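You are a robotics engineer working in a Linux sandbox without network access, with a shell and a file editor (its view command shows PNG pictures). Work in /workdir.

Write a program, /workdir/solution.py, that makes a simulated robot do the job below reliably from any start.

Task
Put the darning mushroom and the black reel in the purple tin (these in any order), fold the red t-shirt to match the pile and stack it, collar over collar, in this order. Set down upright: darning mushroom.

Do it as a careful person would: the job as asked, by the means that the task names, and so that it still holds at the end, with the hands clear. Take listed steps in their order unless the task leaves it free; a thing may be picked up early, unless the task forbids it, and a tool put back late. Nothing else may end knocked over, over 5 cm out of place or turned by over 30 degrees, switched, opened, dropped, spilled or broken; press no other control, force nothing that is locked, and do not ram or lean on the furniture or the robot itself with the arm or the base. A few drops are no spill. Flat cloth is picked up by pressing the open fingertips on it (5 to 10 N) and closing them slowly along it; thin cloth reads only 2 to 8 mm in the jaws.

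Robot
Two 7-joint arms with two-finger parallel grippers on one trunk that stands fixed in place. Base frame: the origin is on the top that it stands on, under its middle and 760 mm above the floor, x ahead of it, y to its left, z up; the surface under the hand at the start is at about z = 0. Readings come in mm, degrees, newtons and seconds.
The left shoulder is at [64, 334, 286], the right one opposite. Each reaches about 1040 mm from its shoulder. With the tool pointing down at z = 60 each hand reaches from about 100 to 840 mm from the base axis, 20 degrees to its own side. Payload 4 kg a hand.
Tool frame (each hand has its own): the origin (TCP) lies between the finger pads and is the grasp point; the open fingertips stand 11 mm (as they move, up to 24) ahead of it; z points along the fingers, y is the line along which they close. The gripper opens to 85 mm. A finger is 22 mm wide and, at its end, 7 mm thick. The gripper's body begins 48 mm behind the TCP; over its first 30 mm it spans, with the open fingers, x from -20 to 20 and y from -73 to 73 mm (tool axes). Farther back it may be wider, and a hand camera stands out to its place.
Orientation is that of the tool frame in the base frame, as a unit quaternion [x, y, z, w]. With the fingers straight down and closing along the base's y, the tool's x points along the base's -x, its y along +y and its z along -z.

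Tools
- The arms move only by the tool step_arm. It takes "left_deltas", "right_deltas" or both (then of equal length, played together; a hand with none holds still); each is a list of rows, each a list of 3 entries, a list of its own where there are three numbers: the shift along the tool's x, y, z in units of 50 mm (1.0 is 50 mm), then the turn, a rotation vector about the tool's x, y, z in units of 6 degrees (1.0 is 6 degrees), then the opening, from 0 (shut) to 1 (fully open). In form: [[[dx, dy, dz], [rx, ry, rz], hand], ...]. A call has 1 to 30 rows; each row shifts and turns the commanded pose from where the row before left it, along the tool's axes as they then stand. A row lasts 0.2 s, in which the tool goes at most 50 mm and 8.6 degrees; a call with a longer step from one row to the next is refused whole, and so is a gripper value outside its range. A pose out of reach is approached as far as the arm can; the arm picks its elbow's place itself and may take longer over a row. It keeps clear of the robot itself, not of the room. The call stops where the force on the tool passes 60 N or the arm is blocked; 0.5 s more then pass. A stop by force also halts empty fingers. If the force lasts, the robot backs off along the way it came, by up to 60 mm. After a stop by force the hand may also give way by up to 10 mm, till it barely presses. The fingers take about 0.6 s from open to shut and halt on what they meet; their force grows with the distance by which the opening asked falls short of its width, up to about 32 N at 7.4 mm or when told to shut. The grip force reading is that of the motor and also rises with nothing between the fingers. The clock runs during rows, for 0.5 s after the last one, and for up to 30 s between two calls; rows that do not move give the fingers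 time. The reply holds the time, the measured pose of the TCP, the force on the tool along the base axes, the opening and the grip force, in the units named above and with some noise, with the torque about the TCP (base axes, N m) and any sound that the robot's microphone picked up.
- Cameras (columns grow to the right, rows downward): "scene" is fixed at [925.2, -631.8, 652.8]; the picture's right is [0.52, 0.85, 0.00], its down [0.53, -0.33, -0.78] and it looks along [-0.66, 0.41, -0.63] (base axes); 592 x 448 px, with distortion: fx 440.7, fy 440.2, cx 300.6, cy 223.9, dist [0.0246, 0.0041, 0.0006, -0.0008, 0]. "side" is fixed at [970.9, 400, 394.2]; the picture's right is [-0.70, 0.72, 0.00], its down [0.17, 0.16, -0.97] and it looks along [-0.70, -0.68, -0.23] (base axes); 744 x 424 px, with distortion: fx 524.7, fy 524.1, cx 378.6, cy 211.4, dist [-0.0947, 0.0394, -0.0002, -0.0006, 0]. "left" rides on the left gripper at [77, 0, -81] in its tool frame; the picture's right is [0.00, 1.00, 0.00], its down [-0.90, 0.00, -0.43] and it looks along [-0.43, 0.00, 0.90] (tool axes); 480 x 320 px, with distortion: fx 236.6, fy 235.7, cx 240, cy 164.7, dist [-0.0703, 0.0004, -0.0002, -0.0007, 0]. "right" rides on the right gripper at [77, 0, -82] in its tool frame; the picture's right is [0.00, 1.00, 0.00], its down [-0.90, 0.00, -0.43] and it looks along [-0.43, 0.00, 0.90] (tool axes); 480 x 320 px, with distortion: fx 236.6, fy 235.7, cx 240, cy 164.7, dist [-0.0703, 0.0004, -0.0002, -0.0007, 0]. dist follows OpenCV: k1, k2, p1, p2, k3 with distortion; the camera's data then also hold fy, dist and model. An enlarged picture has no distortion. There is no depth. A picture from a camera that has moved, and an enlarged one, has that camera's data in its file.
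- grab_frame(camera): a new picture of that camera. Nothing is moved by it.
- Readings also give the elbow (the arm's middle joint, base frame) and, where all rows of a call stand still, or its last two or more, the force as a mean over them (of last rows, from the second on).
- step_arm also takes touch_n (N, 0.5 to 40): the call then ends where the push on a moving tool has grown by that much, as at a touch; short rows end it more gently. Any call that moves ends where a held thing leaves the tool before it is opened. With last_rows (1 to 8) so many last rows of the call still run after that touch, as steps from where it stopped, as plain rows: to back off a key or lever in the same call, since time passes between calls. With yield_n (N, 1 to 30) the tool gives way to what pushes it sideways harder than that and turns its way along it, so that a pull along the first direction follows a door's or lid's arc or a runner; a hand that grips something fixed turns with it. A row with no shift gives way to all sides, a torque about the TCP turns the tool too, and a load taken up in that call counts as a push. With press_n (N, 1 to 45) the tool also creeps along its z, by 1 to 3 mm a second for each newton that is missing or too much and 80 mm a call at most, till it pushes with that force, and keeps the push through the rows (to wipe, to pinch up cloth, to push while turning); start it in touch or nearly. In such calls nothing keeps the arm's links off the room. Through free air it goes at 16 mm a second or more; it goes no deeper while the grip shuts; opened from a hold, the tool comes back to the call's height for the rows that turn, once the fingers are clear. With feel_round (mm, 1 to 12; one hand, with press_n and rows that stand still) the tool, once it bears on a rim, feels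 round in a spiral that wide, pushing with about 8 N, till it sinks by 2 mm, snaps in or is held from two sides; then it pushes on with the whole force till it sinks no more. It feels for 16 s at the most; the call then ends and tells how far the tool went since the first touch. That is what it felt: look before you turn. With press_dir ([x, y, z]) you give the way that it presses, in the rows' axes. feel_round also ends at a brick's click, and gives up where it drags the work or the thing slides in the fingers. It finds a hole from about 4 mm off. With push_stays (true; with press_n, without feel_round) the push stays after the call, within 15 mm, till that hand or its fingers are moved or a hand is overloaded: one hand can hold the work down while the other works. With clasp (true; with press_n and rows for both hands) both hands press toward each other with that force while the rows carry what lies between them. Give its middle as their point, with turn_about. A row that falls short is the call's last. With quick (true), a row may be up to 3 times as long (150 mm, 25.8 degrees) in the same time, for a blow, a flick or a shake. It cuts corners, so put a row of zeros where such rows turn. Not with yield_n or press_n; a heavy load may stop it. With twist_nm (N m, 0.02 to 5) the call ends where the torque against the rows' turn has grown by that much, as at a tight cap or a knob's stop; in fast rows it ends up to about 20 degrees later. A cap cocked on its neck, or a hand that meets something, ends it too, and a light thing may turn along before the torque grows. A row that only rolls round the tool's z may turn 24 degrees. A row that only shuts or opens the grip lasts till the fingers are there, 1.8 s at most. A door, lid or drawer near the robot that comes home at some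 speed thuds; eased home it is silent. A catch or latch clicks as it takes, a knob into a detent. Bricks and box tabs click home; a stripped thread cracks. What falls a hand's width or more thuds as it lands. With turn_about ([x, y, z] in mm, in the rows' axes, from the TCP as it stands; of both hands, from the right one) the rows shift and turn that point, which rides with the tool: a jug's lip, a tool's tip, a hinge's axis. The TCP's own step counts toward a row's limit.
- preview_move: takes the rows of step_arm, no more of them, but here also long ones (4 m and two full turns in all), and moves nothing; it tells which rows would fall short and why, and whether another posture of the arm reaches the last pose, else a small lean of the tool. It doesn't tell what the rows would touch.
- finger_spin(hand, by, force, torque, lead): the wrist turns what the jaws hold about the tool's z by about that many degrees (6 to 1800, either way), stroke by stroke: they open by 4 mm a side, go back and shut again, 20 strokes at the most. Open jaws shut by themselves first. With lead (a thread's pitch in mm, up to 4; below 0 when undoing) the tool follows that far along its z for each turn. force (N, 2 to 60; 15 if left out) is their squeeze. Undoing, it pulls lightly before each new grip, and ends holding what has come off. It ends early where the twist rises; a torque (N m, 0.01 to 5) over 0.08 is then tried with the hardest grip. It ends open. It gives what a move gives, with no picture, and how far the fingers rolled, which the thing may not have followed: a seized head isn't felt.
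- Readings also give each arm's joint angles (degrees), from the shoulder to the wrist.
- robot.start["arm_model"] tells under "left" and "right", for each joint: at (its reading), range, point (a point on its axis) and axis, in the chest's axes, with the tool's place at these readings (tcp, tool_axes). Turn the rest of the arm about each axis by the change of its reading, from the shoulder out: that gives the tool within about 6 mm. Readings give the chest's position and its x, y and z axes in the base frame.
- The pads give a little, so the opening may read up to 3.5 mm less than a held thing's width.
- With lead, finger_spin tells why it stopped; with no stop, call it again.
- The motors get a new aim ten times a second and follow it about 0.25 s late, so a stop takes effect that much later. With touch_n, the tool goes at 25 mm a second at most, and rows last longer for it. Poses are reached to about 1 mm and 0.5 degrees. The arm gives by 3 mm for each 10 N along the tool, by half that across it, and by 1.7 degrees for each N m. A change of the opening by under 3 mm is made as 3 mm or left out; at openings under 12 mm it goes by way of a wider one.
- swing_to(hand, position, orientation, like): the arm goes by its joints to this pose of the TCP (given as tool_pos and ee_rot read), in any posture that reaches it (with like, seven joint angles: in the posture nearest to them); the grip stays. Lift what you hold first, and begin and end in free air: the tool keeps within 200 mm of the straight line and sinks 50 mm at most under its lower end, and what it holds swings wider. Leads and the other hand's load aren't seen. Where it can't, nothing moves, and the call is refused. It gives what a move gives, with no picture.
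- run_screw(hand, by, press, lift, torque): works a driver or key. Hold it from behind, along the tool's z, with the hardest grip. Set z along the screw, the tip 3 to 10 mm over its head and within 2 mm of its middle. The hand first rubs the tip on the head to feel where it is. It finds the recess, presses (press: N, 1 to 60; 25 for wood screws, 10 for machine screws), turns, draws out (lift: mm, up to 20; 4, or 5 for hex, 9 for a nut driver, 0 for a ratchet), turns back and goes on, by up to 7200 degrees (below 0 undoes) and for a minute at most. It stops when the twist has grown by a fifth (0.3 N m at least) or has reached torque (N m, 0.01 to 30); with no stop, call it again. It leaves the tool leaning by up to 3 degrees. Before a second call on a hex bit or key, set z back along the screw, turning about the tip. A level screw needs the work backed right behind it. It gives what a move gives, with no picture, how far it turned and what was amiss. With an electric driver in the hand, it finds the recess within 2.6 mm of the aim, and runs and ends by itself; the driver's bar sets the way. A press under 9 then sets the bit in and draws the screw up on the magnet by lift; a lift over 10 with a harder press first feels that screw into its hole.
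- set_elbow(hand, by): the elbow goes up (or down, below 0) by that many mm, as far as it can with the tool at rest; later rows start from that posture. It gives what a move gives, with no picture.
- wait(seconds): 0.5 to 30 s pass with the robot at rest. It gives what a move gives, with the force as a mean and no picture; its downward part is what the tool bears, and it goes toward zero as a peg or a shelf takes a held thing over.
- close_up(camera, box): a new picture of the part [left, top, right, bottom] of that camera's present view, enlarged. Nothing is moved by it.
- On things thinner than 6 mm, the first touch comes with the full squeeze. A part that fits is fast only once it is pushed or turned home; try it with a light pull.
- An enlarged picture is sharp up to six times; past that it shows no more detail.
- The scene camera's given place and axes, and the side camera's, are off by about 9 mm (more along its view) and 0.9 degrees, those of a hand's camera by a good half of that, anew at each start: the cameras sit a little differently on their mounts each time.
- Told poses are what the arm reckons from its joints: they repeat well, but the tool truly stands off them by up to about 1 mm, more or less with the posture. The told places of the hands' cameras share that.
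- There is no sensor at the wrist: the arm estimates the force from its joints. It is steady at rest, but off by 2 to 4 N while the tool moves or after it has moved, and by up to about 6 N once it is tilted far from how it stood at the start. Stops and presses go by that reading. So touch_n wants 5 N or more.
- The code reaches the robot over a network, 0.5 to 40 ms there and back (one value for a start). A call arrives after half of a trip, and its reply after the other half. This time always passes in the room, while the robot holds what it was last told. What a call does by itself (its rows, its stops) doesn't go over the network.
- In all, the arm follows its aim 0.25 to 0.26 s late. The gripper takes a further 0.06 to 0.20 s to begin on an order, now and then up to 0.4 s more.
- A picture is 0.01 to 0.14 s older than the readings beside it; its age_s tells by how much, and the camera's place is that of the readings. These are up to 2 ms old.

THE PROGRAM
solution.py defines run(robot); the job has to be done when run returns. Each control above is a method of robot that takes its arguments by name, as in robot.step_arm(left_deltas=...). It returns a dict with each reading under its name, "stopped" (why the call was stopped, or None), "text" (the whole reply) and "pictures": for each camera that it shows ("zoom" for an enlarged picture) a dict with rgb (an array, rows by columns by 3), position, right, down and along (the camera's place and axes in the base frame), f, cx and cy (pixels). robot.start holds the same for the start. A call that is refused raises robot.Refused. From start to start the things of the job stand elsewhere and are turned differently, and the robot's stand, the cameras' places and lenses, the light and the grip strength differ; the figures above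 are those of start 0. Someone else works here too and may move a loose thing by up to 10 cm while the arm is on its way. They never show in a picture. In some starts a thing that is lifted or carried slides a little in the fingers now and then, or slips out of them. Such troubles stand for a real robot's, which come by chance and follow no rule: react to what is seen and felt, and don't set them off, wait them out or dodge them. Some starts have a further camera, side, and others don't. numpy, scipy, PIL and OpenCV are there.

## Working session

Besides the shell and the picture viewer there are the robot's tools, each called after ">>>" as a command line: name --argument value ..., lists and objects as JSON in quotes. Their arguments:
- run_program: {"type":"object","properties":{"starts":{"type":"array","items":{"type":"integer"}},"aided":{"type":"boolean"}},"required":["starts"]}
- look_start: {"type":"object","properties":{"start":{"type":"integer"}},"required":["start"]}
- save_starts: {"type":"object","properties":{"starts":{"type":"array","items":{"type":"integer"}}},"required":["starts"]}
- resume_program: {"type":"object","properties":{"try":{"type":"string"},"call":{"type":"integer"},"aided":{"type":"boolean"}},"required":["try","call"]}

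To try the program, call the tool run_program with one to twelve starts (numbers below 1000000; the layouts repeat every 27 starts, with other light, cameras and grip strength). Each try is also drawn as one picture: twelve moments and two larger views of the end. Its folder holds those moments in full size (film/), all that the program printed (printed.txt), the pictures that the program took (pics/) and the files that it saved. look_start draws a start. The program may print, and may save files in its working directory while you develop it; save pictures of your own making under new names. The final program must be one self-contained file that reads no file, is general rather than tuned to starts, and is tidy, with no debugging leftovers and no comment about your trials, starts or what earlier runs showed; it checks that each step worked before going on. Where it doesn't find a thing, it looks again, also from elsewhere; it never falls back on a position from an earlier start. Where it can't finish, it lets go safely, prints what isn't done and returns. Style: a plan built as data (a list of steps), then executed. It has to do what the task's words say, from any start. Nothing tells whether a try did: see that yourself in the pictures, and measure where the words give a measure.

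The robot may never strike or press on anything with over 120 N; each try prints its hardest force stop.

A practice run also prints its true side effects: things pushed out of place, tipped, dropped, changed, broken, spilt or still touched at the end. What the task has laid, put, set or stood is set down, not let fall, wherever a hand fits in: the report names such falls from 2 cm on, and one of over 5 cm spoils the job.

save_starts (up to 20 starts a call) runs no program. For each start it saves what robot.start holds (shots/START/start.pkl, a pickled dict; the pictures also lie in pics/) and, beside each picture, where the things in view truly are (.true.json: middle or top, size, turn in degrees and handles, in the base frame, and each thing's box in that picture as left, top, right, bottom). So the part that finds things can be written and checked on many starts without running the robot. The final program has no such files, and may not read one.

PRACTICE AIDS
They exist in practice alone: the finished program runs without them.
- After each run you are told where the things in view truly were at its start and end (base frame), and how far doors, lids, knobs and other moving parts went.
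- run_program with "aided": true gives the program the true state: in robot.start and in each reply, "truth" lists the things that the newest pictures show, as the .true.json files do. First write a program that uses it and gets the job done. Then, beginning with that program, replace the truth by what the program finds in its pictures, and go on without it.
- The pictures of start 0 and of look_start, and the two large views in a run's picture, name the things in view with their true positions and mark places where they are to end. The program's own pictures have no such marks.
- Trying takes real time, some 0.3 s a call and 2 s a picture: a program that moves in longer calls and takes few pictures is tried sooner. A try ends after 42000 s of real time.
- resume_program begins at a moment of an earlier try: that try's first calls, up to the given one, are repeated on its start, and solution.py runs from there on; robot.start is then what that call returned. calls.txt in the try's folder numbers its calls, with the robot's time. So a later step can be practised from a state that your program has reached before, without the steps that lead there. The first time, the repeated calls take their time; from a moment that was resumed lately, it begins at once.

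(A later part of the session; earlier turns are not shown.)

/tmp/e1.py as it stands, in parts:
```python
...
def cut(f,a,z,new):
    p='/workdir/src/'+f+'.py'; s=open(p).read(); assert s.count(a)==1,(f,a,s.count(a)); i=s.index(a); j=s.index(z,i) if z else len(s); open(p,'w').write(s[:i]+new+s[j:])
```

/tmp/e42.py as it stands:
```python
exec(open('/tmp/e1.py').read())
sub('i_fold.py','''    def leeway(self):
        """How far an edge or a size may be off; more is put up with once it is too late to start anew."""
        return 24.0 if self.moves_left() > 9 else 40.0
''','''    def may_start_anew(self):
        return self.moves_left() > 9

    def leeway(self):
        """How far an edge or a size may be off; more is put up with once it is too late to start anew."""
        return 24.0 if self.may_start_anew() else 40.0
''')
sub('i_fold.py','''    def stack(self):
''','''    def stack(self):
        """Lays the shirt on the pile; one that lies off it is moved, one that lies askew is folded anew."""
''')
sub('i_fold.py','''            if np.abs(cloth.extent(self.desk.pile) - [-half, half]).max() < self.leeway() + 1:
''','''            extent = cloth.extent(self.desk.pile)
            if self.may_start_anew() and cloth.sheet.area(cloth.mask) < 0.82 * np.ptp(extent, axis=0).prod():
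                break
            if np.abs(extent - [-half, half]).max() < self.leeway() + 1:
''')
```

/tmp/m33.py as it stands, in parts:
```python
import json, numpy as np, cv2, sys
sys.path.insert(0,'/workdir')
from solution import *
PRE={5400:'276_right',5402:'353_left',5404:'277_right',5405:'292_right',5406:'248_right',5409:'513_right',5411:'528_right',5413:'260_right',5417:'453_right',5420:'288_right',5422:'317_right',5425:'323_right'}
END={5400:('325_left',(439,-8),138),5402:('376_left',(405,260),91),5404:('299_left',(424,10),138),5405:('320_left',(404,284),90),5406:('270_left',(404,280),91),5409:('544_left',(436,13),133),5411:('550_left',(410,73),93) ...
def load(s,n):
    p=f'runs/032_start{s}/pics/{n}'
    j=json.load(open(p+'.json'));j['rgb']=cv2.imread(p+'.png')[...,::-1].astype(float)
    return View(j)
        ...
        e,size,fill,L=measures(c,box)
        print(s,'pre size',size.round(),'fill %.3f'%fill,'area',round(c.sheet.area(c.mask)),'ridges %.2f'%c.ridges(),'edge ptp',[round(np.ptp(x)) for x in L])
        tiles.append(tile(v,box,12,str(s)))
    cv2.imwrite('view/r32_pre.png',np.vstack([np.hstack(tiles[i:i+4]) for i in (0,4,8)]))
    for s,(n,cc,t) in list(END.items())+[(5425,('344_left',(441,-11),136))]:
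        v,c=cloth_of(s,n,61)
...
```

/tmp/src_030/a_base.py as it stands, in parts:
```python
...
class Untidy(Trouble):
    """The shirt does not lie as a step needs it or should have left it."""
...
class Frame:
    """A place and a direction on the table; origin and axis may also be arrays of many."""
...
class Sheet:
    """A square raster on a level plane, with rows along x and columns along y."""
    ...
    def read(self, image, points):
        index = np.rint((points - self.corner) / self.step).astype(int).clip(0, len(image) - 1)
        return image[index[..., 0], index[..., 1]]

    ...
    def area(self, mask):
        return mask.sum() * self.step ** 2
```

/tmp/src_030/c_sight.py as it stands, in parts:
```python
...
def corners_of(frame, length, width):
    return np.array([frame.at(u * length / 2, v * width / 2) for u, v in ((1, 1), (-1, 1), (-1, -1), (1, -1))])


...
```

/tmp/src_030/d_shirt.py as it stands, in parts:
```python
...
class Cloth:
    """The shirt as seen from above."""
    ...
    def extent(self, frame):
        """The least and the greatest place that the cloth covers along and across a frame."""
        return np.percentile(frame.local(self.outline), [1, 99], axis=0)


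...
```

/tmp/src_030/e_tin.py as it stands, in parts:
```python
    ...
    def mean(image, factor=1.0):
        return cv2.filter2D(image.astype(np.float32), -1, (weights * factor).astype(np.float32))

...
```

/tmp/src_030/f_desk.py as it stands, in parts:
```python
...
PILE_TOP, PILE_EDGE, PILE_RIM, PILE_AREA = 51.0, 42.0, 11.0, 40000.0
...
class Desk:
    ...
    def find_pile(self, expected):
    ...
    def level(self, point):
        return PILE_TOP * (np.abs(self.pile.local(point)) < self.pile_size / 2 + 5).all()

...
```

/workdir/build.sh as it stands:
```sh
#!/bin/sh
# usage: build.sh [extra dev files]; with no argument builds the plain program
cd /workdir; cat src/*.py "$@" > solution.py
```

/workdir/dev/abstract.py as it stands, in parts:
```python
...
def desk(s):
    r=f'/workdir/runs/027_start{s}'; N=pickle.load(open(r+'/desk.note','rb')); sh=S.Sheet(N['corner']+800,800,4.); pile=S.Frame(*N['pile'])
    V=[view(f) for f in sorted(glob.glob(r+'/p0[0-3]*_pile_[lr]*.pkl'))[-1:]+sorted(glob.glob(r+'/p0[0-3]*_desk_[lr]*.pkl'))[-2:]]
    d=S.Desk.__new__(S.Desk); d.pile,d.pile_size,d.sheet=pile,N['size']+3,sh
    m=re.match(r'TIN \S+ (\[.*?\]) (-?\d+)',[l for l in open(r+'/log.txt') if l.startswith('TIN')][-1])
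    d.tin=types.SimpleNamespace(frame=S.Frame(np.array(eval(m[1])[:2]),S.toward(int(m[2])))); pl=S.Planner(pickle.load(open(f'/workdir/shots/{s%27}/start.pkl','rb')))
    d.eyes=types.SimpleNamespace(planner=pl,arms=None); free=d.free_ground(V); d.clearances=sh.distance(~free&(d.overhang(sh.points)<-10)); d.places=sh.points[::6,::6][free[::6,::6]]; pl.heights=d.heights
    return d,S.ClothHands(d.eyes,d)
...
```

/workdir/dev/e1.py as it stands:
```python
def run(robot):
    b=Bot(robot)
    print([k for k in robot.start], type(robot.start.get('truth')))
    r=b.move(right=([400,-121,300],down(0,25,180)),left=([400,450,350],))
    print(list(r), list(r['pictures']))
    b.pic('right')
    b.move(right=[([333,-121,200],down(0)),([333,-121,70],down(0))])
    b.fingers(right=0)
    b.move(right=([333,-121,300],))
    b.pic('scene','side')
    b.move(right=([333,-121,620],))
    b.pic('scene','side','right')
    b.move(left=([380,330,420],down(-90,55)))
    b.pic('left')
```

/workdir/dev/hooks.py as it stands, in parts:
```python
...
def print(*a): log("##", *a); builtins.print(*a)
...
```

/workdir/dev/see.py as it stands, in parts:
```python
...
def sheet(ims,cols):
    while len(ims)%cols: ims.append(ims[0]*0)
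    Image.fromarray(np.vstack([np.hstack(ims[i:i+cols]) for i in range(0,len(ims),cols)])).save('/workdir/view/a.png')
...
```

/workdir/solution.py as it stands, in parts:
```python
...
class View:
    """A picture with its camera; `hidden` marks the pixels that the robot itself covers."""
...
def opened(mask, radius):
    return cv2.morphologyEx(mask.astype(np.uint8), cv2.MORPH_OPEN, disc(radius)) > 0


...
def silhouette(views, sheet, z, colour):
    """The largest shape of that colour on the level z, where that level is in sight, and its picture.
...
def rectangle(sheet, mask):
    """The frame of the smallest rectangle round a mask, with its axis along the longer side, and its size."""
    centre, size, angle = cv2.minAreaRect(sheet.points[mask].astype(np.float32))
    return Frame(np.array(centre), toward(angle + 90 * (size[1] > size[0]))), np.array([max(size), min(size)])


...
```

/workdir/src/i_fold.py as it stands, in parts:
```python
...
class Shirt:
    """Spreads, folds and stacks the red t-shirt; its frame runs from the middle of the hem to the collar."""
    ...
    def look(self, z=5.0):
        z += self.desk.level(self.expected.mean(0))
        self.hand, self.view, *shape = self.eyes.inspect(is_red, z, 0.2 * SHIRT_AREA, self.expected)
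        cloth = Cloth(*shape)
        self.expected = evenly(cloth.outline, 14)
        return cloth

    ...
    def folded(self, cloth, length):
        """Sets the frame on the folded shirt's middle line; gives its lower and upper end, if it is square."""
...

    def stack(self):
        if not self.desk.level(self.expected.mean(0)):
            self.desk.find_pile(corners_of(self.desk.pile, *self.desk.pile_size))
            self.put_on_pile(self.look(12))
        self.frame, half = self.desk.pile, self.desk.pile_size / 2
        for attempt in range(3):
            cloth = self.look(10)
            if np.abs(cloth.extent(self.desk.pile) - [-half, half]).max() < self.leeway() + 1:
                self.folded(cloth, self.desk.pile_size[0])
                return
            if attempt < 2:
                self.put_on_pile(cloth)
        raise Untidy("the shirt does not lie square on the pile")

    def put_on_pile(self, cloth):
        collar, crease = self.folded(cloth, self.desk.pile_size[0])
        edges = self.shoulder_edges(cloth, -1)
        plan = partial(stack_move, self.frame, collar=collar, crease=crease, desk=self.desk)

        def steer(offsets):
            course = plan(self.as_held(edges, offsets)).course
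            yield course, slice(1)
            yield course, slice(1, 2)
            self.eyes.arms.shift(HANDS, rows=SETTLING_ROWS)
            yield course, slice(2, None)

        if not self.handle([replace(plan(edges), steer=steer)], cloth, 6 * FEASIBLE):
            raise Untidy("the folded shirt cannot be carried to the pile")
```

```bash
cd /workdir; sed -i "s/'i_fold.py'/'i_fold'/" /tmp/e42.py; python3 /tmp/e42.py; ./build.sh; diff solution.py keep/final_032.py; grep -n "PILE_EDGE\|PILE_RIM\|PILE_TOP" src/f_desk.py src/a_base.py src/d_shirt.py | head -5; grep -n "def level" -A6 src/f_desk.py
cat > /tmp/m34.py <<'E'
import sys,pickle,glob,types,time
sys.path.insert(0,'/tmp'); sys.path.insert(0,'/workdir')
from m33 import *
R31={4327:('p137_pile_left','p155_look_left'),4341:('p140_pile_left','p159_look_left'),4343:('p131_pile_left','p151_look_left'),4337:('p092_pile_left','p110_look_left'),4331:('p136_pile_left','p154_look_left'),4326:('p149_pile_left','p183_look_left'),4330:('p145_pile_left','p165_look_right')}
R32={5400:'273_left',5402:'346_left',5404:'272_left',5405:'287_left',5406:'243_left',5409:'510_left',5411:'525_left',5413:'257_left',5417:'447_left',5420:'282_left',5422:'312_left',5425:'318_left'}
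def pk(s,n):
    o=pickle.load(open(f'runs/031_start{s}/{n}.pkl','rb'))
    return o
def shape(v,z,colour):
    c=v.position[:2]+v.axes[2,:2]*(v.position[2]-z)/-v.axes[2,2]
    sh=Sheet(c,440,2.0);mask,known,pic=silhouette([v],sh,z,colour);return sh,mask,pic
def judge(name,pv,ev):
    sh,mask,_=shape(pv,PILE_EDGE,is_yellow);fr,size=rectangle(sh,opened(mask,3))
    if fr.axis@fr.origin<0: fr=Frame(fr.origin,-fr.axis)
    s=Shirt.__new__(Shirt);s.deadline=time.time()+30000;s.expected=np.zeros((3,2))
    s.desk=types.SimpleNamespace(pile=fr,pile_size=size+PILE_RIM,level=lambda p:PILE_TOP)
    c=Cloth(*shape(ev,PILE_TOP+10,is_red));s.look=lambda z:c
    class Moved(Exception):pass
    def put(cl): raise Moved
    s.put_on_pile=put
    try: s.stack();r='accepted'
    except Moved: r='restack'
    except Untidy as e: r='anew: '+str(e)
    e=c.extent(fr);h=s.desk.pile_size/2
    print(name,'fill %.3f'%(c.sheet.area(c.mask)/np.ptp(e,axis=0).prod()),(e-[-h,h]).round().ravel(),r)
for s,n in R32.items(): judge(s,load(s,n),load(s,END[s][0]))
judge('5425a',load(5425,R32[5425]),load(5425,'344_left'))
o=pk(4327,R31[4327][0]);print(type(o), o.keys() if hasattr(o,'keys') else (len(o) if hasattr(o,'__len__') else vars(o).keys()))
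def vw(o):
    if isinstance(o,dict) and 'rgb' in o and 'right' in o: return View(o)
    if isinstance(o,dict):
        v=View.__new__(View);v.__dict__.update(o);v.rgb=v.rgb.astype(np.float32);return v
    return o
for s,(a,b) in R31.items(): judge(s,vw(pk(s,a)),vw(pk(s,b)))
E
python3 /tmp/m34.py
```

```text
2116,2118d2115
<     def may_start_anew(self):
<         return self.moves_left() > 9
< 
2121c2118
<         return 24.0 if self.may_start_anew() else 40.0
---
>         return 24.0 if self.moves_left() > 9 else 40.0
2172d2168
<         """Lays the shirt on the pile; one that lies off it is moved, one that lies askew is folded anew."""
2179,2182c2175
<             extent = cloth.extent(self.desk.pile)
<             if self.may_start_anew() and cloth.sheet.area(cloth.mask) < 0.82 * np.ptp(extent, axis=0).prod():
<                 break
<             if np.abs(extent - [-half, half]).max() < self.leeway() + 1:
---
>             if np.abs(cloth.extent(self.desk.pile) - [-half, half]).max() < self.leeway() + 1:
src/f_desk.py:3:PILE_TOP, PILE_EDGE, PILE_RIM, PILE_AREA = 51.0, 42.0, 11.0, 40000.0
src/f_desk.py:14:        views = [self.find_pile(ring(eyes.search(is_yellow, PILE_TOP, PILE_AREA), 160))]
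src/f_desk.py:25:        hand, view, sheet, mask, _ = self.eyes.inspect(is_yellow, PILE_EDGE, PILE_AREA, expected)
src/f_desk.py:29:        close = self.eyes.close_up(hand, view, at_level(corners_of(frame, *size + 30), PILE_TOP))
src/f_desk.py:30:        ends = [neckline(close, Frame(frame.at(way * (size[0] / 2 - 14)), way * frame.axis), PILE_TOP, is_yellow)
64:    def level(self, point):
65-        return PILE_TOP * (np.abs(self.pile.local(point)) < self.pile_size / 2 + 5).all()
66-
67-    def hazard(self, points, z=0.0):
68-        """A steep cost for fingertips that would meet something at these places and this height."""
69-        by_pile = (np.abs(self.pile.local(points)) < self.pile_size / 2 + 50).all(-1)
70-        cost = over(10 - self.sheet.read(self.clearances, points), 4).clip(0, 7 * FEASIBLE)
5400 fill 0.859 [ -4. -16. -10.   4.] accepted
5402 fill 0.901 [ -5.  -3. -22.  -6.] accepted
5404 fill 0.888 [18. -0.  8.  4.] accepted
5405 fill 0.892 [-2. -6. -1.  3.] accepted
5406 fill 0.801 [-4. 16.  8. 17.] anew: the shirt does not lie square on the pile
5409 fill 0.851 [  8. -25.  10. -20.] restack
5411 fill 0.891 [-11.  -4. -24.   5.] accepted
5413 fill 0.910 [ 15. -17.   2.   4.] accepted
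5417 fill 0.930 [ 20. -10.  -0.  -1.] accepted
5420 fill 0.879 [  7. -15.  -3.   7.] accepted
5422 fill 0.905 [  7. -11.  -3.  -4.] accepted
5425 fill 0.793 [ 23. -11.  13.  -2.] anew: the shirt does not lie square on the pile
5425a fill 0.796 [ 12. -19.   1.  -6.] anew: the shirt does not lie square on the pile
<class 'dict'> dict_keys(['position', 'right', 'down', 'along', 'f', 'cx', 'cy', 'fy', 'dist', 'model', 'age_s', 'rgb', 'truth', 'time', 'gains', 'offset', 'pose'])
4327 fill 0.899 [ -1.   6. -14.  12.] accepted
4341 fill 0.578 [  -4. -116.    9.   -4.] anew: the shirt does not lie square on the pile
4343 fill 0.850 [-7.  1. -3.  6.] accepted
4337 fill 0.898 [  4. -11.  -5.  -2.] accepted
4331 fill 0.902 [-22. -13. -36.   4.] restack
4326 fill 0.817 [ -8. -22. -26.   9.] anew: the shirt does not lie square on the pile
4330 fill 0.910 [-17.  -7. -19.  -1.] accepted
```

```bash
cd /workdir; sed -i 's/< 0.82 \* np.ptp(extent/< 0.83 * np.ptp(extent/' src/i_fold.py; ./build.sh; sed -i "s/if isinstance(o,dict) and 'rgb' in o and 'right' in o: return View(o)/if isinstance(o,dict) and 'rgb' in o and 'right' in o: return View(o,o['gains'])/" /tmp/m34.py; python3 /tmp/m34.py | cut -c1-110; ls -t dev | head -20; ls -t /tmp/*.py /tmp/*.sh 2>/dev/null | head -14; ls -t mock/res | head
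```

```text
5400 fill 0.859 [ -4. -16. -10.   4.] accepted
5402 fill 0.901 [ -5.  -3. -22.  -6.] accepted
5404 fill 0.888 [18. -0.  8.  4.] accepted
5405 fill 0.892 [-2. -6. -1.  3.] accepted
5406 fill 0.801 [-4. 16.  8. 17.] anew: the shirt does not lie square on the pile
5409 fill 0.851 [  8. -25.  10. -20.] restack
5411 fill 0.891 [-11.  -4. -24.   5.] accepted
5413 fill 0.910 [ 15. -17.   2.   4.] accepted
5417 fill 0.930 [ 20. -10.  -0.  -1.] accepted
5420 fill 0.879 [  7. -15.  -3.   7.] accepted
5422 fill 0.905 [  7. -11.  -3.  -4.] accepted
5425 fill 0.793 [ 23. -11.  13.  -2.] anew: the shirt does not lie square on the pile
5425a fill 0.796 [ 12. -19.   1.  -6.] anew: the shirt does not lie square on the pile
<class 'dict'> dict_keys(['position', 'right', 'down', 'along', 'f', 'cx', 'cy', 'fy', 'dist', 'model', 'age_s
4327 fill 0.897 [ -1.  -0. -16.   6.] accepted
4341 fill 0.862 [ -6.  -7. -13.   5.] accepted
4343 fill 0.845 [-9.  1. -3.  7.] accepted
4337 fill 0.895 [  3. -12.  -5.  -2.] accepted
4331 fill 0.903 [-24. -13. -35.   5.] restack
4326 fill 0.815 [ -8. -22. -25.  10.] anew: the shirt does not lie square on the pile
4330 fill 0.915 [-17.  -6. -19.  -2.] accepted
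e7.py
hooks.py
limit.py
e6.py
abstract.py
rough.py
sides.py
hems.py
res.py
r1.py
r0.py
mkres.py
tips.py
folds.py
relays.py
pics.py
story.py
e5.py
t_place.py
classes.py
/tmp/m34.py
/tmp/e42.py
/tmp/m33.py
/tmp/m32.py
/tmp/e41.py
/tmp/u1.py
/tmp/s6.py
/tmp/s5.py
/tmp/s4.py
/tmp/s3.py
/tmp/t1.py
/tmp/e40.py
/tmp/ed33.py
/tmp/ed32.py
log.txt
p015_start_zleft.pkl
p014_look_left.note
p014_look_left.pkl
p013_pinch_right.note
p013_pinch_right.pkl
p012_pinch_left.note
p012_pinch_left.pkl
p011_look_right.note
p011_look_right.pkl
```

```bash
cd /workdir; cat > /tmp/e43.py <<'E'
exec(open('/tmp/e1.py').read())
cut('i_fold','    def stack(self):','    def put_on_pile','''    def stack(self):
        if not self.desk.level(self.expected.mean(0)):
            self.desk.find_pile(corners_of(self.desk.pile, *self.desk.pile_size))
            self.put_on_pile(self.look(12))
        self.frame, half = self.desk.pile, self.desk.pile_size / 2
        cloth = self.look(10)
        extent = cloth.extent(self.frame)
        if np.abs(extent - [-half, half]).max() > self.leeway() + 1:
            raise Untidy("the shirt lies off the pile's edges")
        if self.may_start_anew() and cloth.sheet.area(cloth.mask) < 0.83 * np.ptp(extent, axis=0).prod():
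            raise Untidy("the shirt lies askew on the pile")
        self.folded(cloth, self.desk.pile_size[0])

''')
E
python3 /tmp/e43.py; ./build.sh; python3 /tmp/m34.py | cut -c1-110; cat dev/e7.py; echo ------; cat dev/e6.py; echo -----; cat dev/res.py | head -70; sed -n 255,320p src/h_spread.py
```

```text
5400 fill 0.859 [ -4. -16. -10.   4.] accepted
5402 fill 0.901 [ -5.  -3. -22.  -6.] accepted
5404 fill 0.888 [18. -0.  8.  4.] accepted
5405 fill 0.892 [-2. -6. -1.  3.] accepted
5406 fill 0.801 [-4. 16.  8. 17.] anew: the shirt lies askew on the pile
5409 fill 0.851 [  8. -25.  10. -20.] anew: the shirt lies off the pile's edges
5411 fill 0.891 [-11.  -4. -24.   5.] accepted
5413 fill 0.910 [ 15. -17.   2.   4.] accepted
5417 fill 0.930 [ 20. -10.  -0.  -1.] accepted
5420 fill 0.879 [  7. -15.  -3.   7.] accepted
5422 fill 0.905 [  7. -11.  -3.  -4.] accepted
5425 fill 0.793 [ 23. -11.  13.  -2.] anew: the shirt lies askew on the pile
5425a fill 0.796 [ 12. -19.   1.  -6.] anew: the shirt lies askew on the pile
<class 'dict'> dict_keys(['position', 'right', 'down', 'along', 'f', 'cx', 'cy', 'fy', 'dist', 'model', 'age_s
4327 fill 0.897 [ -1.  -0. -16.   6.] accepted
4341 fill 0.862 [ -6.  -7. -13.   5.] accepted
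4343 fill 0.845 [-9.  1. -3.  7.] accepted
4337 fill 0.895 [  3. -12.  -5.  -2.] accepted
4331 fill 0.903 [-24. -13. -35.   5.] anew: the shirt lies off the pile's edges
4326 fill 0.815 [ -8. -22. -25.  10.] anew: the shirt lies off the pile's edges
4330 fill 0.915 [-17.  -6. -19.  -2.] accepted

def experiment(robot):
    global BARE_GROUND
    job = Job(robot); arms = job.arms
    job.eyes.calibrate(); arms.park(); print("parked", {h: ints(p) for h, p in arms.pose.items()})
    arms.reply["left_joint angles"] = [0, 0, 90, 0, 0, 0, 0]
    job.find_tin(); desk = Desk(job.eyes, job.tin); arms.planner.heights = desk.heights
    H = ClothHands(job.eyes, desk); H.correction = lambda *a: np.zeros(2)
    holds = {"left": Hold(np.array([400., 0.]), np.array([0., -1.])), "right": Hold(np.array([400., -300.]), np.array([0., 1.]))}
    spots = {h: o.spot for h, o in holds.items()}
    move = Move(holds, folding_course(spots, {h: np.r_[s + 60 * holds[h].inward, 15] for h, s in spots.items()}), np.array([0., 30.]))
    BARE_GROUND = (-1.5, -10)
    try: H.make([move], None, 99)
    except Trouble as e: print("expected:", e); job.let_go()
    f = ClothHands.press_on; n = [0]; BARE_GROUND = (-1.5, 3.3)
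    def once(s, holds, poses, force):
        r = f(s, holds, poses, force); n[0] += 1
        if n[0] == 1: r.pop("left")
        return r
    ClothHands.press_on = once; Arms.gap = lambda s, h, g=Arms.gap: max(g(s, h), 2.0)
    H.make([move], None, 99); print("made", n)
_run = experiment
------

PILE_RIM = -10.0
_g = Arms.gap
Arms.gap = lambda s, h: 8.0 if 0.5 < _g(s, h) < 5 else _g(s, h)
def experiment(robot):
    job = Job(robot)
    job.eyes.calibrate(); job.find_tin(); job.survey_desk()
    job.shirt.desk.pile_size = np.array([223., 186.]); sh = job.shirt; P = sh.spreader.placer
    r = min((r for r in P.relays if r.finishes), key=lambda r: P.rankings[r, True][0][0]); fr = r.result(P.rankings[r, True][0][1])
    m = robot.r; c = [v for v in vars(m).values() if hasattr(v, "uv")][0]
    def put(uv): c.X = np.c_[fr.at(uv[:, :1], uv[:, 1:]), np.zeros(len(uv))]
    put(c.uv.copy()); sh.expected = corners_of(Frame(fr.at(220), fr.axis), 440, 490)
    def strip():
        uv = c.uv.copy(); uv[:, 1] = np.where(np.abs(uv[:, 1]) > 94, np.sign(uv[:, 1]) * 188 - uv[:, 1], uv[:, 1]); put(uv)
    for f in (sh.spread, lambda: sh.fold_side(1), strip, lambda: sh.fold_side(-1), sh.halve, sh.stack):
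        try: f()
        except Trouble as e: print(e); job.let_go()
_run = experiment
-----


def restore(robot):
    robot.start = dict(robot.start, pictures={})
    job = Job(robot); eyes = job.eyes
    eyes.gains = {c: np.array(g) for c, g in {'left': [1.0692296118890026, 1.0, 0.9693279832235289], 'right': [0.9901182989778433, 1.0, 1.0085276713012283], 'scene': [0.9983795911074159, 1.0, 0.9871224847580589], 'side': [1.0871312510155886, 1.0, 0.9305432949737811]}.items()}
    eyes.fixed = [c for c in ("scene", "side") if c in eyes.gains]
    robot.start["pictures"] = dict.fromkeys(eyes.gains)
    eyes.offsets = {h: np.array(o) for h, o in {'left': [5.445673710920126, -0.03812918168339889, -4.494467764414826], 'right': [-2.9930566794359486, -4.390679668623717, -3.10329294025218]}.items()}
    for hand in HANDS:
        view, pose = eyes.view(hand), job.arms.now(hand)
        eyes.mounts[hand] = (view.position - pose[:3]) @ axes_of(pose), view.axes @ axes_of(pose)
    import zlib, base64
    desk = Desk.__new__(Desk); desk.eyes = eyes
    desk.pile, desk.pile_size = Frame(np.array([448.85858154296875, -0.7116546630859375]), np.array([0.6853646768851785, 0.7282000135114493])), np.array([225.9, 190.2])
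    desk.sheet = Sheet(np.array([-159.82632774492083, -1186.7602678367853]) + 800, 800, 8.0)
    desk.clearances = 2.0 * np.frombuffer(zlib.decompress(base64.b64decode("eJzVnfdbFMnzxx8fRERFQRAVlKgkyWBCjIeKWVE5s3jen/Ux55xAFAUVEHNAESRHEREFAyKiD9+q6u6ZntnZ3Vm4Rb/743nL7mu7q7reVdU1//ufM14Hj5w4fe5idm5e/u2iew8eP3vxqqKqrrHl7buOzs/dvT/7XdxGj/Oe6B8YGj4jLikhJnJ68NTJE7w83F2H/ert/vTh3ZvG2spXpU8e3L2Tfz3n0rlTxw7tc8r3tPfaf+jYybMXr1y9fvN2UQnnqG1obiWO7z9+Dfv/AnIAFuT8pZxrN28V3r2vcLwRHP3DXEeO8fSZNCVoWkR0fHJ89B8LcvAoLkhuXsGd4vuPnpaWMY629x85x3C3UWO9JJCIaUF/JMi+Q8dOncMFgY318MlzlePTlx7O4eHp7es3NXh6ZExCUtyM8NBA/4k+nn8WyL79Bw4ePn76/OWrtCCPn70sr6yp5xzfwNCJY9z4CZOmBIaGRcUmJsZGhYUE+PmOHzvabfgfA7L/4KHDR44e5SCFsCClZa9r6pskDhfO4R8QDDtLY+sjXPr/EJADh44cO37i5MlTZy5cyb1xq+jeI1iQqtrGFoljxMgxxDE1eFp4VExCssZp9fd9/9rV0dbSUPO67Pnj+8W3b17Lvnj25NGDQ4qx7+DhoydOnj5z9uy58xezwURgZz3HBWlubf/QpXCMRkP3nxoUGhYZHZ80UwfS86VTArl1I/fKhTMnjhwYyhXZf/DIsZOnz56/cPHipctXcq7n37n74Enpq0pcEHC8MsdEP8YRlzhT9r6wtRDk/dvm+uqKl88e3SviIMcOH9w/ZBwHDh09fvLMuYuXrmRn51zNvXY9H0zk6YvyqromXJCv3/tUjslTkGNGbELy7KQ45n3J2I1Bzp0+efzIoSEioW116uz5i1dycq9du5534+bNAgnkIyzIr36VIzBkegRyzJyFTkt4X8MVyb588fyZU8ePHhqS7cW31YVL2Vev5d28mV9w6/btO2TrFdX1zW/fd37p6UPHq+GIi4tPSGQmIryvJcj13KtXLp0/exq21xCQ7D90hLbV5ezc6zcLgKGwqLj4bokOxGWEu4cn5wiPip4xY0Z0TGws7qwpk3yE9/32+WN7a1NdVfmLpw9LCm8V5N+4fjX7Mm4vIBkKjlNncFvBcty6U4QM9+8/ePhIBwILMt6XcURGRISHh0dERkVxEM8xI7n3/aCCFBcV3i64mZebc/niuTNOJ9mHZn4KttWVq9du5N8uLC5BhsePnzx99sxoRfAkDJs+bVpoaOi06WHhkRSgeI8DUx+GC4Lel5+H9+/fKykuvJWfdy3nCpCcOOpUi9934PCxE2QetK2K7t5/iAzPn5e+eAkvvY3QmR4SGhwUFBgYGBQcMi1MCVBc+n/iud7e2lyPx8jTJ48fP3pw727hbdxeQHL6xNGDTjQT4Dh5+twFMA/cVrAcj548A4ayslflFRUV5Vqv5Q7RCWyuoMCpU6b4+/tPmRoQFKI9RbpoQarKy16+KH0OMA/vlxTdKUCSC2dPHT/ivCMeOdDMc0AO3iosBj349PnLsvKK168rq6qrq6uq5HOE4l48Dqf4TZo0ceLESZP9pwaGaM919Fk1la9fV5S/Kit78fzpowclxUByLefyhbNONJP9h46eAA4083yUUQ8fPystK39dVV1TU1tXX19fV1ernOy/hAOeNHmSr4+Pt7e3j+9EvymBkqriPqu2tqamuqoSYF6WPn384B6RZF86f+aks8xk38GjqM5B1aKZ34Vt9fxFWUVlTW19Q0NjU3Nzc1NTYwOLtb6ipmIho88EH28vz3HjxnmOJ2+sUVVgIo2NjQ0N9XW1NVWV5WWlz4Ck6HZ+Xm42monR5gLpMNiFOngE/RVyFNwpQvN4/vLV66qa+sbmlpY3rW/fvm1tfdPS3ERL0k1BCgbxXl5enmPHjB492oPFXfKKgNN6A68WeFdjQ11NVcWrF0BSUnT7Jho8bC7tkqD8QelwZHAcaCBnL1zOuQYcxSUPHoF5lL+urq1vamlta3vX/v79+/b2d21v37C8g5BVYzw8PMaMGunm5uZOJ72/Joj/0P4OXm1tb1vfNDfV1zKS+3cLb928lnPpPCyJ8uPvYwxHj4J0ODEoDjCQk2fOX8omDjTzUpCD1XWoa9s7Oj587Ozs/PjhQ0f7u9aWtxjIc6E70t3dfaSbq4vLcIy9xoPmVWXVt89d8BZ4U8f79nd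v3zQ1AElZ6dNH98FM8nKvyNpkP4R3R5n8OX3mzKBA9OkrMHPgaITleP+hs+vT5y9fvnz+9KnrY0d7m5R6cHF1HeHq6jJsGEbD7h5eEyZLodb3bnwLvAl+A3xbM5E8f/IQN9c1WS1SWIQMKH8uXBjcglimr2pYHu5j1+ev3d09PT3fuuGbdX543yYlg4YNA4ph/b8wL8RAlOD314/enm58fYXfoOsjvA19cflL2Fy4JFcvnz99/DAaCRzDEE6cQQaSP1cGA2KUvgLzwHwi6Nrvvb0/+vp6e+Gb0VcS6bmfANAPFD9//FRAuByBJYH/3Iuv7z093V8+IUkTHvOlsCSFuLdILpJqwHDiPDKQ/MkdDIhR+qrpDeVFv37r7fuF3xi/8Pdv9JXeKmvS3z8MWdStFUBLMgpIcKF+Amtf349e9jY65ymmVwU8bCseTqCEQ/lzYxAcVtJX7fR1wUHhHqIt1Me/UrtiJfjCHcaNPYAU4jggcaVNxzh/wtu6lMhLzkSIaBvCCZJwIH9uDQJkv5X0VZf4usNdXdGo+/vZV+pQ/NYI8Lxu8G9uTDD6BwYF+E+agCTgzFxdOCe+TY6F1dwQcpw9j9F2HpNwhUVF/wWIPn3FOUa4kZsd7sK+UldnF2Xiwf+6w1k4Cv5x1Bh2IFIACSRwSo5yx/MFOV0s1EmhsHY6hUGMwjF8m0u4e4MAAVu3kr5iP/vI0XTwuY2gr/Tt65ev31gmfpTH2HHjxsI/jvUk4csDyEkTIG4Z64EnPnCOVPWiPqfCOVA1QDjBJdwgQMjWDdNXv9jPDt/Ta5zHaPpKfeCHvoMDoEz8uPHe3uMhThnvDRz+IoD08fX1gf+MMRhwKgreMssF4TZyULQN4QSTcAPn4LZumL6ieB22zQQf2C70lQClDzBEJn6ir++ECRN8fSf5+dNCYADp5T1hki+D8vbmORXDvCNFE8Rx995DUA0k4f4DEIP0lSvld+Hnhl+b3CqaPHpdF5GJ9/ObPHmyn98UbhqwmcaM9QT1yLbZRK4YjTPBKBtyuWp48uwFk3ADB5Ft3SJ9RXlq0Br+3K2OGE6uCPwVz8QHBEydOjVgquKs3NxG8tw2Gj7T8MNFXK9YO4GcIdlApzCqhlcVJOEGDqK1db0096Q8dSB3q6PdmSsCwxGZ+BBQ7YIDA0i+ivSuQMyqaJSW7LY0HBBtV5GEcwIIJUu88RsFhQQHsL3jMZq9PDhhcDCpds6BB/owpW4C77PQvrLbusjkTzHjwGgbJZwzQCh9xfLtofir+4LJj2MvkIT0L8EB5HQFBxzjv/olEls5bcFx7yHnaGxGCecUkFFK4QBIAvwnT/RlrohE+mT/gCCGB85WcPzo/aEh8bOe0xYcDx5zjpZWlHBOAGEnxQRBEgwmPZlcEU+bBASTcaDTHSs4vitVUkbCM3ZGIAoHhNuvq7lq6OwcEAMTysYg/OxWSaaFBAVMJVckElnMyMnpuguOz1oS61UGI45OkHADwNivCGUD99stlzupvBYOKMGYVgxkqcXQIMnpjhAcnVoS61UGiQPDbd5N0dPjOIdSJwSRqT3ZQQR2qQVoUfAMjwwPm46J3lBK9oZqna7g6NCSeFurMlzTcijdFH2OYsh1QhSZUqzV0Py2/aNui1AlJCoqElPv+AqTONDp9guOdxqSsWA9RlWGgry8fA3HmzbxPgc5tHVCFJkCpAL21hvt14FQhNV0omOwGDJjRqSWA5wuaGHG8VZ+K4b57iwXoY3j8zHNUSJzQLhNmb9hjnHo64QkMtHawUgqa6S2GSU4pGphVGx8XFxcTJSe40dvT8+3r8TRIpOg8CLrsVBWEGDpOb6wXKwjGJi50NUJUWTi3yalqzQy8cYZXr9ljRrxMVHh04IDNBzfuzFXQhyatzKJiP/DV63WpUDx0dNSLQe5F8c4eCFEqhOCyCwqLMYlkZwha2XiFXXWOoMc00P0HEDx8QNxaH4ELtqZ9UjZh1uco0zPAVGRI/uKCggX9HXCe/dKSmi52TGrNJdRj4PSzEQcgVN4MKw43Y737e1trcAh/Qi9fX0/JethC0L5ICVQtOAYOdo8B6bjeAFBWyd89PDhg/tK4INfR3Q5qO1lgkNkfRRn9ba1taW5oa5a/RG+fuvpwWyYYj0NtCCYoRMclbruFlx7Bzh4AcGyTvj06ZPHjySSdv4JEojC4cXzcIKjpampsb62+rW6nF1wTHd3S9ZTV80WpEjhqK6z4PAyy7Hv4JHjvBBiUSd88aL0OdLIn4FKUQWROUjCKxyNdVgGef1KXc4PHzu7KPkrrKf6NeXjiyUO6dcStmgW5MBhTF1czlEKIZo64asyoHn+lK06OxdRKSogERoOylULDixMlZe9UCLZtvb29x2Yjlesp7L85XOskGg41P3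LuynMbiw09PO8EGJZJ8QiGX6bFywpxCIVVIocJEzLwTJvjKMSf4XSZ0IjNbe0tr5twwKJYj3A8eThveJiLYfqUVg3hcmNhQbCUhcsQtDXCbHiV1FeVoZBcGv7h0/0Ia5YVkevFT4taKqfhgNzoZzjJexLsLEnvEbU2NTU3IIlq2ZhPcDx6H6xJKQsfTycu6Y3FhmIEiFY1gnrahAFjndR+cRoHhsd4EAMC8EstczBstP85wZPcV+p2tXW1dU3YBGxXlgPctyVhZTlqQuRkNkFwY1Fkl8phOjrhFjwe80CLpYUwp5Yb1+/gJAwrKSjwNBwYL2gkv3c90qKeR21HDYrrHRtLa4xtx7B8Ux/5kpxUGCIKZD9tCDZuTcK1AjBsk6IKCIE5t0BeLCDibBmE4xnJY5mheNuUeEdXtl+Ce4DbK+ykqyOrOfxQ1scSmRqGgQXJP827FQ1QtDWCQGlsZ4tiDB1qg+CIhHNJsNlDl5Te4R1zoIC1mvw5Bk4dPCGr16RHyTreQB2biGkLLRCuCkQIc8LKDxUIgRdnfAdehm+IMLU0WeFqV0zGM/KHFjlvMtagKj7A87YJ0/hfCotZScTWk9JsZGQ0qu3KFMgarqaB+wsQtDUCank2dryRvheYeoQaUkgIDBUDjznHiotQHDOFkPU8+Ah0jxBBvg3+KciYyGl1dNRMWY4NOlqLqFYhCDVCbHkCUcD/ne2IIqpR1pdESCRWoDyKQ69W4I0D5ChBBfrjhUhNVzOcERGx5sB0WV5K5lFY4Sg1gmp5NnZ0c6VzjCe3JpC8YlVG3mlaQG6CaYCMEhzFxkK79y+ZVVIaTniEgcAwl0sRQhKnRBLnl9hf4kIiC/IVOy2jjD2WkCibwECrZZPNHeAoaAg34aQkjmwzdMMiEEqTli0qBNSyZOK/YrS4b43LIo1KFueI0Bi0QJ0HYQn0uTn37yRl5dvQ0jpOGabAdGXphqUaErUCankScV+KZIbzxeEmvgNTnYg0bYAEcnVq9gzfP36NV4BsSakxmo55prgsCxNvXknoileJ2QlT9pfciTnTwsSG2UQaxGJrgUISW5ez82+kp2TkyNzGAkpasZROVIHAcIs2pNalrCUw/aXtm8c7yPER0daRr9Iom8BQpJbN/Nysy9duqLhMBJSoi2dcywcFAhZNDaRUSmH7S+5bzwwBB1jYuwMvR5hJJoWIE6CPaWwJnIlx1hI8T8vOJYMHsSX6h9jPfj+GqbvG09MTojVKURG8lnbAkTHI8YrQGLJYSGk1LZ04lg66K2Fa8xQaH+xHiwvpd8aPmhWUnyMAUmP3ALESHjklZ+nrUgZCinlzzOO5YMAYcZO3mPyxAl8f4muOP5BMfFJs+Yak/yQW4DoUOHSA0i0FSlDIaX+eeJYaQbElvvljbz+fH+JPkX5g+bNmWlE8ktuAUISIQYxGr5jV0jpONaY4MAEo7UDUW7k5aVC3jnKP2jmnHkLjEmGKS1AnITrRSSxrORYCCn1zxPHevsgIsFoEKIojbwT/bG+xkqFrJdX+qDFRiRurq7DRQsQkSgJE9uCUBFS6p9PQ46NdjmkBKMuaBSNvGQmUwJFqZB1V0sf9JcByZhR7u68BYiRKDkVpn3tCyn1zxPHZvsccoJRCuOVRl6qqkM0EsRLhazfXfqgZQYkYE4erAWIk3RqSEwIKfXPr1i9LmPzFnsGYpFgZMJK28jLwxFWKqQbCBHyBxmQsC4g9VD5+llDYkJI6Ti22zUQgwRjOS05a2ninmQ8y5Yod0JmxEofZEECjsEXAgJv9VCRMo9IYkJISRwbNv29fZedjWWcYCSnKD5D6bAMnh6p3NKJTUiapXyQniQIfJwf2JOv6op/aElMCCkNx7adWbY3lpUEY21dfSNf9V615xVAxL2p+MRkOD/EB2lJIqaHBgcGoD3Jh4qWxISQ0nLs3mtvYxkmGBubmjHbLI5bFSQmjm6yJSbNnJ2SqnyQlmRGRNi00BC0J+VQGa4nMSGkUuYvkjj++dfOglhJMLa+BYwPynGrgiQkJSXPnDVr9tyU+QuXpC1nH6QliY2OiggPA3tSDhV3Nz2JCSGl47AJYj3B2I4YXdJxy4w9KjZx1uw5c1NS5qUuWIQHLvsgmWRWckJcTPSMqKhI9VDR1bCAxISQgsAkXeKwC2Itwdj16TM1jarX7DlISur8BQsWLlry17L0lWvWZeAHSSSpc2cnJyXEx8XGqq5YV1XEKpYhh5+eY9ValcMmiM0EY/c31jQqXbPHSRSz5y1cvGTJX2lLl69YtXZ9xmb8IIUkbfHC1JQ5s2YmJyUmKq544gQLkjdN9oUUBlgSh00QGwnGbz29vaJpVLpmH588J3VR2rJly9NXrFy9dsPGzC3b4YMUkuVpSxbNT02ZO2f2LOV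QmaqvWHei1LIvpCgwydy6g3PYArGZYOz7+Us0jcrX7GfOnb946YqVq1avgeXYlLl1+66svf8KkjUr05f+tWjhgvmp81KkQ8Wi9g4hpH0hRQGWymELxGaCEVNzatOoctzOSlmwZNnKtevWb8jYCNtqx649e+FDiGRzxvo1q9KXpS1ZshhgxKFi0dXxnaSWfSGFHFu279rzr8MgugSji4vrCKVpVD1u4VMAJGPT5szMLcr+JZItmzeuX7t6RfqyZUvTFFds2WfDpJZ9IaXjsAViO8E4wm2ku9I0Kh+3aemr1m38e+s2WI4sse7//pO1c/uWTNxeq1auBBjmipMSDEgoGLYvpBjHXjMgdhKMo8cgho+v7rglmbNpy45du3ZLH/Pv3qxdO7b+vSlj/bq1a9fwQ2UuHCoWJCysty+kdBw2QOwlGMd6eo3nTaO64xa9yc49/0ifgq89u3dsg0XZmJEhHyp6Ei617AspHccAQESCcbwPYUwNCNYftyAPVG+ivnB7bd3yd2amcMULDUh4P4F9IaXjGBAISzD6Tpzk549qcJrFcauxQnl77d65Y/s2dqisXL7UksRTdHjYF1I6joGD+E4GURuIGOFR0XH64zbLgAMXZU/W7l14qGTAoWJA4i16buwLKR3HgLcW9yWAERkVE5eoO26z9hqD4LIoh4oBiS/vkjUhpPSfMFBjl7LUIKNQfhgdt8bLshtcMRwqepLggCmib9mEkNL/VesgNt2vXDeAU2oOyg+jY8p4UbJ2GZFgxyOf/WBCSJkH2W/QM64ciGolh4W8Cxb9ZZoDSPZYkkRHhotpHCNcTQgp0yB0afGsYYJRqq0JEQIRVvoqI/dumiROzEcBxejubl9ImQXhHJh4sAwaRbVT6FsW85rnMCRhE2tIMXp42BdSJkEkDiyB6cJ4bepEAdlgmkNPMj+FzRAKIsWIF/vsCilzIDoObUlSnwOSQCAyMcehJ5lHU52YYqSLfSwRbkNImQIx5lBKYD3arJwWxCSHTJKetih1DnquCFKMdLGPJ8KtCykzIDY5RFLOwthBhWRu22XzBDEmWQ0g81NmJ3PFGEgX+wKD7AkQuyDKKCBrHPzCrcb9LvxrOaqQ7ZYHlV2SDWsgFF6Uygp0lLwLDg4OCeWJcLMcliDSKCCrHGqrSZCScUhfjSrESoxlnWRbZsa61enoubhijAgPmz59elh4hJIINxZSdkGkUUDWOcToS1ZIHzDIv3t3b9+yacPaVelpQjFGR8+IioyMjJoRrSTCjYWUPRDtKCDrHB6i92dGbOKAbJ29sjAURs+VxhRjYnx8XGxMTExsXLySCDfFoQfRjwKyyqGMvozBOEix9T0WwtD2a2/Wjq2Z4LmYYkyZPTM5OSkxISEhMSk5WUqEGwkQmyAGo4Csc4jRl7MwnmO2vnPnzl27s7IcoPln944tmzO4YpyfMncOJu9mzpw1e84cNRFugkMHYjAKyDqHGH1JKaAVaCJb4bVt+44djMYcDPNcTDEuWjA/NXVeyty5c1PmpabOlxLh9iMGCwPRjwKyzqHk5OaDqa9am7GZXpl/b9lCNLt27zF1qGQJxZi+7K8lixdhJnL+/AULFy1aLCfCbUg1SxAro4BscYicHESMGRvolbFx0yai2bZj524zy7I3iynGtatWLF+2NC0NaBYDQ1ra0mVSItzu39FuLONRQFY55JzcurVr6LV23XrMlwLMlq3bd2iTW8YvUoyZGzesXb1q5Yr0dKBZCgzp6ZhCVhLhdn8PzYJYHQVknYPn5Fbjl6AXfPpqpAGWTFwWKd1ofU12bd+aScm7NfwPKX9FJMIdAbExCsg6B1Nu4oeUf0v8FpvlBLANkj27dsD22rQxY8P69bS0yroqiXAHQGyMArLOQZGQsrWl3b1y1RpcFpPfhLLcW/7O3LwJaWRLM7OttCA2RwHZ4liqOhvV3yxdlr4ClsX03vgna9eOHdu3bSUa2ffZ35l6EHujgKxxpEnuXzoBlqThspi31r17sjB5RzSOn0YyyAHbo4CscVBoIQ5k5UxOpXroUkf8J8L8w2gcjg9kEDpEbIwCMubA5Zg3VwmRlChpbgotiyMnmkTjaMSmAeGHiNVRQIYcSxZBfAThtwhaRdyaNHMWLYsmxnD0qw0MRDlErI4CMuBYvHA+RqyJ8UJGCCURn5BEy6KJ+hxQwYMAkQ4Ra6OALDgWLcCqeXJiXEwUF3Zc20VFx8TFaxpSMmzkP/5bEO0hYjgKyIJjPnZkoKqLCudSm6vt8IgoXBaNMsp0wEwGAWJxiBiOApI5qIlhZlJCXAzmn3nyg+c/MHMQGSVrVcoROtVMbBwilqOAZA6qACbGx0RjrRyHuGA6imWkAgKDcVmk7AFF+Q4r+kGBaA4Ri1FAEgdr9EEMnOC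CvbIT6OU7cbIfL2Wp+Rymu4YCxNo8uR7lMrem5qm0XkWGTwsNDmSDjrzoNd6H5pipraaSEnYo6zUwEOvz5NTL3BYc1AyH86WwwwcbYD1oQN54NupIzXkOKA85MBBb8+SkOQHCX7FsGmtPDGDN5NjhT6/RogAvstBytsiJHlgHYvg4BOl5OszvpioXEFgF05u64EbgvbERbu6jWEuEchFGyd+Z1hYDB7E5T04aCoIZk8VSxhlbeGm6IvYlYt8+dqmwJhW1xChAzKu9gYPYnienjmmhs1qqAVBdBq/AUKdoP+9+orYhixy3A/rbCSDK4xBwcA7W07GAq1ZlsLeSTSB1oZti1MlFjVwWVQc1onfOmtgD4Y9DAOeLz3WAsxoWRa6T4cUDN3aj8sf3b9++9/5grXX6OpAmov8tIKzJASf8Yc9JDAVQM6XK5eiRbEov9bd//trNmh11lTkpa2iqfv3fg7B5cj5wxOGiwFlNARR7hharJbOO8J8/6MYBTmfB9tNfWhBdHtcpcbBNEDELlpypPzYCUQCVqIBgdd9lGL/c+qmzo6PjY9cn9gPI3dlSZt1ur8rgQIzdrzKd12OcF3XKBQZTABWXwB8Gxvot+n9iRyXezH/X9q69Q3ESAkSqdbD2OqeYibWTXZonN8JtFA1MhbOaBVDRsTIIXSlUBgxonAR4rekR2uoT7+f676MuK7GWPE/OZbjbSOwmZYuCUe2MGBmkr+cLdh3j9IoGydthXAMuQq4Hig47Z0RdhiDaeXI0FRrH93rTooAjjojSgVAfeHNTvX4MKD7KQlOhxfzqgGp0ZkFka9fOkyNn6sIGKo8Xjlh+Hg0fQdiCY1F0agxPUqlmzjLeA6qamgaRrF07Tw6vJGDD8nAU7mO9fNivPC3MAqS5vqZKr4/xBBJdDNSNMeDyr2kQxdpv6+bJdX2GI44WxVVZFNpeliDVFbqMBc4gl/pKogfcWeAACDcSdsVCnif3ofPzF9aFy+aOc0ccFGIVRM0hjaTx3qzTh4YcDrDXw1GQM+zSC6VR1LFdHZTFpnSjCzlinMGN2yvAcpStNqvnwgaue8jR88Ar8mZBDvBrSHnyBWwc2/Xu/Qd6VILiiMX2MhgurMuzstEW7lo942wQfjEMC7rKsGkc28UqJJiSp0sKLFnHtpfluGdN5lsMG9EoTOdZ+/+kJaEWRnVIAY7tqmtoEo8T+SZsXmwv/aOOqsrlWkSPGP+ieYau86xdAVFv5YreDRzbhdf12JVDvMjzgyW0+faiB825yiPR5eqQGMgz5CDsnrQyIp+N7XpVUVmDj9xhi4K/8i91e03wpgfNyUPq1Xodu8Gkn585FFtLXMwVDy2gsV24KPwhSO/JETObp+3l6eU5dhQ9aE4F0VZQ5WeEDpmxMzM5xjvn+NguvGTMLEX8yt3q9gLHOhqf/PdTArE6bGLo3K8wk1PqY/SwG4UspZItyrv38vZCz4pP5Pj1gz1oDh/kYGPYxJAdiNwHH5EebIj9QWQpzOZ5qVpsL/Ss7Bkp3eC02Nhqm8MmhihEEQYvPWqy4DZ/mB5dmq5jW19sLzZYq58Nj+x49wadls1hE0MUNMok/OGf2ENHlvKEXWPXbC/yrDjZhC7bwYI01FSW2xs2MRRhvEoiHsd6JYc/cJINFmANNsr2ouFzOGtGDI+sq6qwO2xiKISVbPF88PXlbGW07yNyxBh8Nb2RHxvW3f2Vzf7BIZgmhk0MgdTVeGEcRX76rGIpbPgG2TzfXuqAxi56+hnNMDI1bMLpyQeL7XXiFH9MLlsUbAt8IW0vMTKzQ5kqZWrYhNPTQRbbC23+NHPENAG7hD0Nh20vdYjpu7a21haaWGZ22ISTE3QGi6JYCtk8ez6RcqSIsbI4Ra4RxLoDwyacmzI1WBRmKefYlHj+xCjaXvKgX3y0Z22NwdAM63eknJvEtmopzOYh+CpQt5c0epketvra1NQ+6Y6UE8sKVizl8FF+OrKnqrHHX8nDsOnxt+am9ql3pJxZ6LG2KIfYsy3Yc+7Y9tKMJ39VVmZ2ap+9O1JOBeGnI3vyoNhe8sD4UvNT++zdkXIuCD3/5Ti7T8K2l3aEvwNT+0zdfnUiCDpisnm+veSHKjg0tc/srVGngYjnpbIHW6qPuXB0ap+TOUyA8NiebS/+4JEBTO0zf2vUeSDK9qJHwRg+R8rxYRO/BURsL7x7ZfwcKceHTfweEOUudY6150g5PGzi94DId0WtPEfK0WETvwVE5rD2HClHh038DhDt3V2T48/tDZv4DSBq3i7PgfHn9oZN/AYQSw4z48/tDZsYehC69Kq7gzyAqX2/HUTc6XN0/Lm9YRNDDSIuvTo8/tzesImhBiEDuTiA8efOFlIOguw7xC+9Ojz+3NlCykEQau3gl14dG3/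ubCHlIAhvtsmj4Zl/lJByEERpf8LA5I8SUgMFKb7/hwkpx0C0LYJlf5KQcgxE37T5Bwkpx0As22j/GCE1QBBp6NkfIqQcAzGc3vZnCCmHQKwOBvwDhNR/A/IHCCn96/8ADTi9BA==")), "i1").reshape(201, 201)
    job.arms.planner.heights = desk.heights
    shirt = job.shirt = Shirt.__new__(Shirt)
    shirt.eyes, shirt.desk, shirt.hands = eyes, desk, ClothHands(eyes)
    shirt.frame = Frame(np.array([416.0, -506.0]), toward(39.0))
    shirt.expected = corners_of(Frame(shirt.frame.at(440 - 440.0 / 2), shirt.frame.axis), 440.0, 200)
    return job
def tipshot(*hands, r=55):
    for h in hands:
        if MOCK: continue
        arms, eyes = DEV["job"].arms, DEV["job"].eyes
        mount, lens = eyes.mounts[h]; local = lens @ -mount
        c = np.array([240 + 236.6 * local[0] / local[2], 164.7 + 235.7 * local[1] / local[2]])
        top = min(c[1] - r * 1.2, 320 - 2 * r)
        DEV["spy"].close_up(h, [int(c[0] - 1.5 * r), int(top), int(c[0] + 1.5 * r), int(top + 2 * r)])
def far(cam, point, r=70):
    if MOCK or cam not in DEV["job"].eyes.fixed: return
    eyes = DEV["job"].eyes
    if cam not in DEV: DEV[cam] = eyes.view(cam)
    eyes.close_up(cam, DEV[cam], np.array(point) + r * np.r_[np.eye(3), -np.eye(3)])
                    tip, (offset, inward) = corners[corner], map(frame.turned, corner_grip(corner, pair))
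                    holds[hand] = self.hold_at(tip)
                    if corner[0] == "hem" and cloth.distance(tip.point + offset) < -9:
                        holds[hand] = replace(holds[hand], spot=tip.point + offset, inward=inward)
                    doubt += over(norm(tip.point - frame.at(*CORNERS[corner])) - 15, 20)
                yield from self.laying(holds, relay.span + 12, relay.side, relay.shape,
                                       self.placer.rankings[relay, smooth], doubt, relay)

    def tolerance(self):
        return 0.9 + 0.1 * min(self.doubts, 5) + 0.8 * (self.shirt.moves_left() < 8)

    def can_be_folded(self, cloth, frame):
        """Whether the shirt lies smooth and in reach; each refusal makes the next verdict milder."""
        cost = self.placer.side_cost(frame) + self.placer.ending(frame)[0]
        good = max(cloth.roughness(frame), cost / (self.placer.least_cost + 1.4 * FEASIBLE)) < self.tolerance()
        self.doubts += not good
        return good

    def spread(self):
        """Gives the frame of the flat shirt."""
        self.last = None
        while self.shirt.moves_left() > 3:
            cloth, move = self.shirt.look(), None
            lie, frame = cloth.recognise()
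            if lie:
                face = self.last.relay.face if lie.folded and self.last and self.last.relay else 1
                if cloth.distance(frame.at(NAPE[0] - 30)) < 0 and self.shirt.shows_front(frame):
                    face = -1
                fresh = self.passed_at != self.hands.moves_made
                if face == 1 and not lie.folded and fresh and self.can_be_folded(cloth, frame):
                    self.tried, self.passed_at = [], self.hands.moves_made
                    return frame
            untanglings, self.last = list(self.untanglings(cloth)), None
            if lie and len(self.tried) < MOST_RELAYS:
                move = self.shirt.handle(self.relayings(cloth, lie, frame, face), cloth, 7 * FEASIBLE)
                self.tried += [move.relay] if move else []
            if move is None:
                move = self.shirt.handle(untanglings, cloth, 3 * FEASIBLE)
                self.blind_lays += 1
            if move is None:
                move, self.blind_lays, self.tried = self.shirt.handle(self.drags(cloth), cloth, 10 * FEASIBLE), 0, []
            if move is None:
                raise Trouble("the shirt lies out of reach")
            self.last = move
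        raise Trouble("the shirt does not come to lie flat")
```

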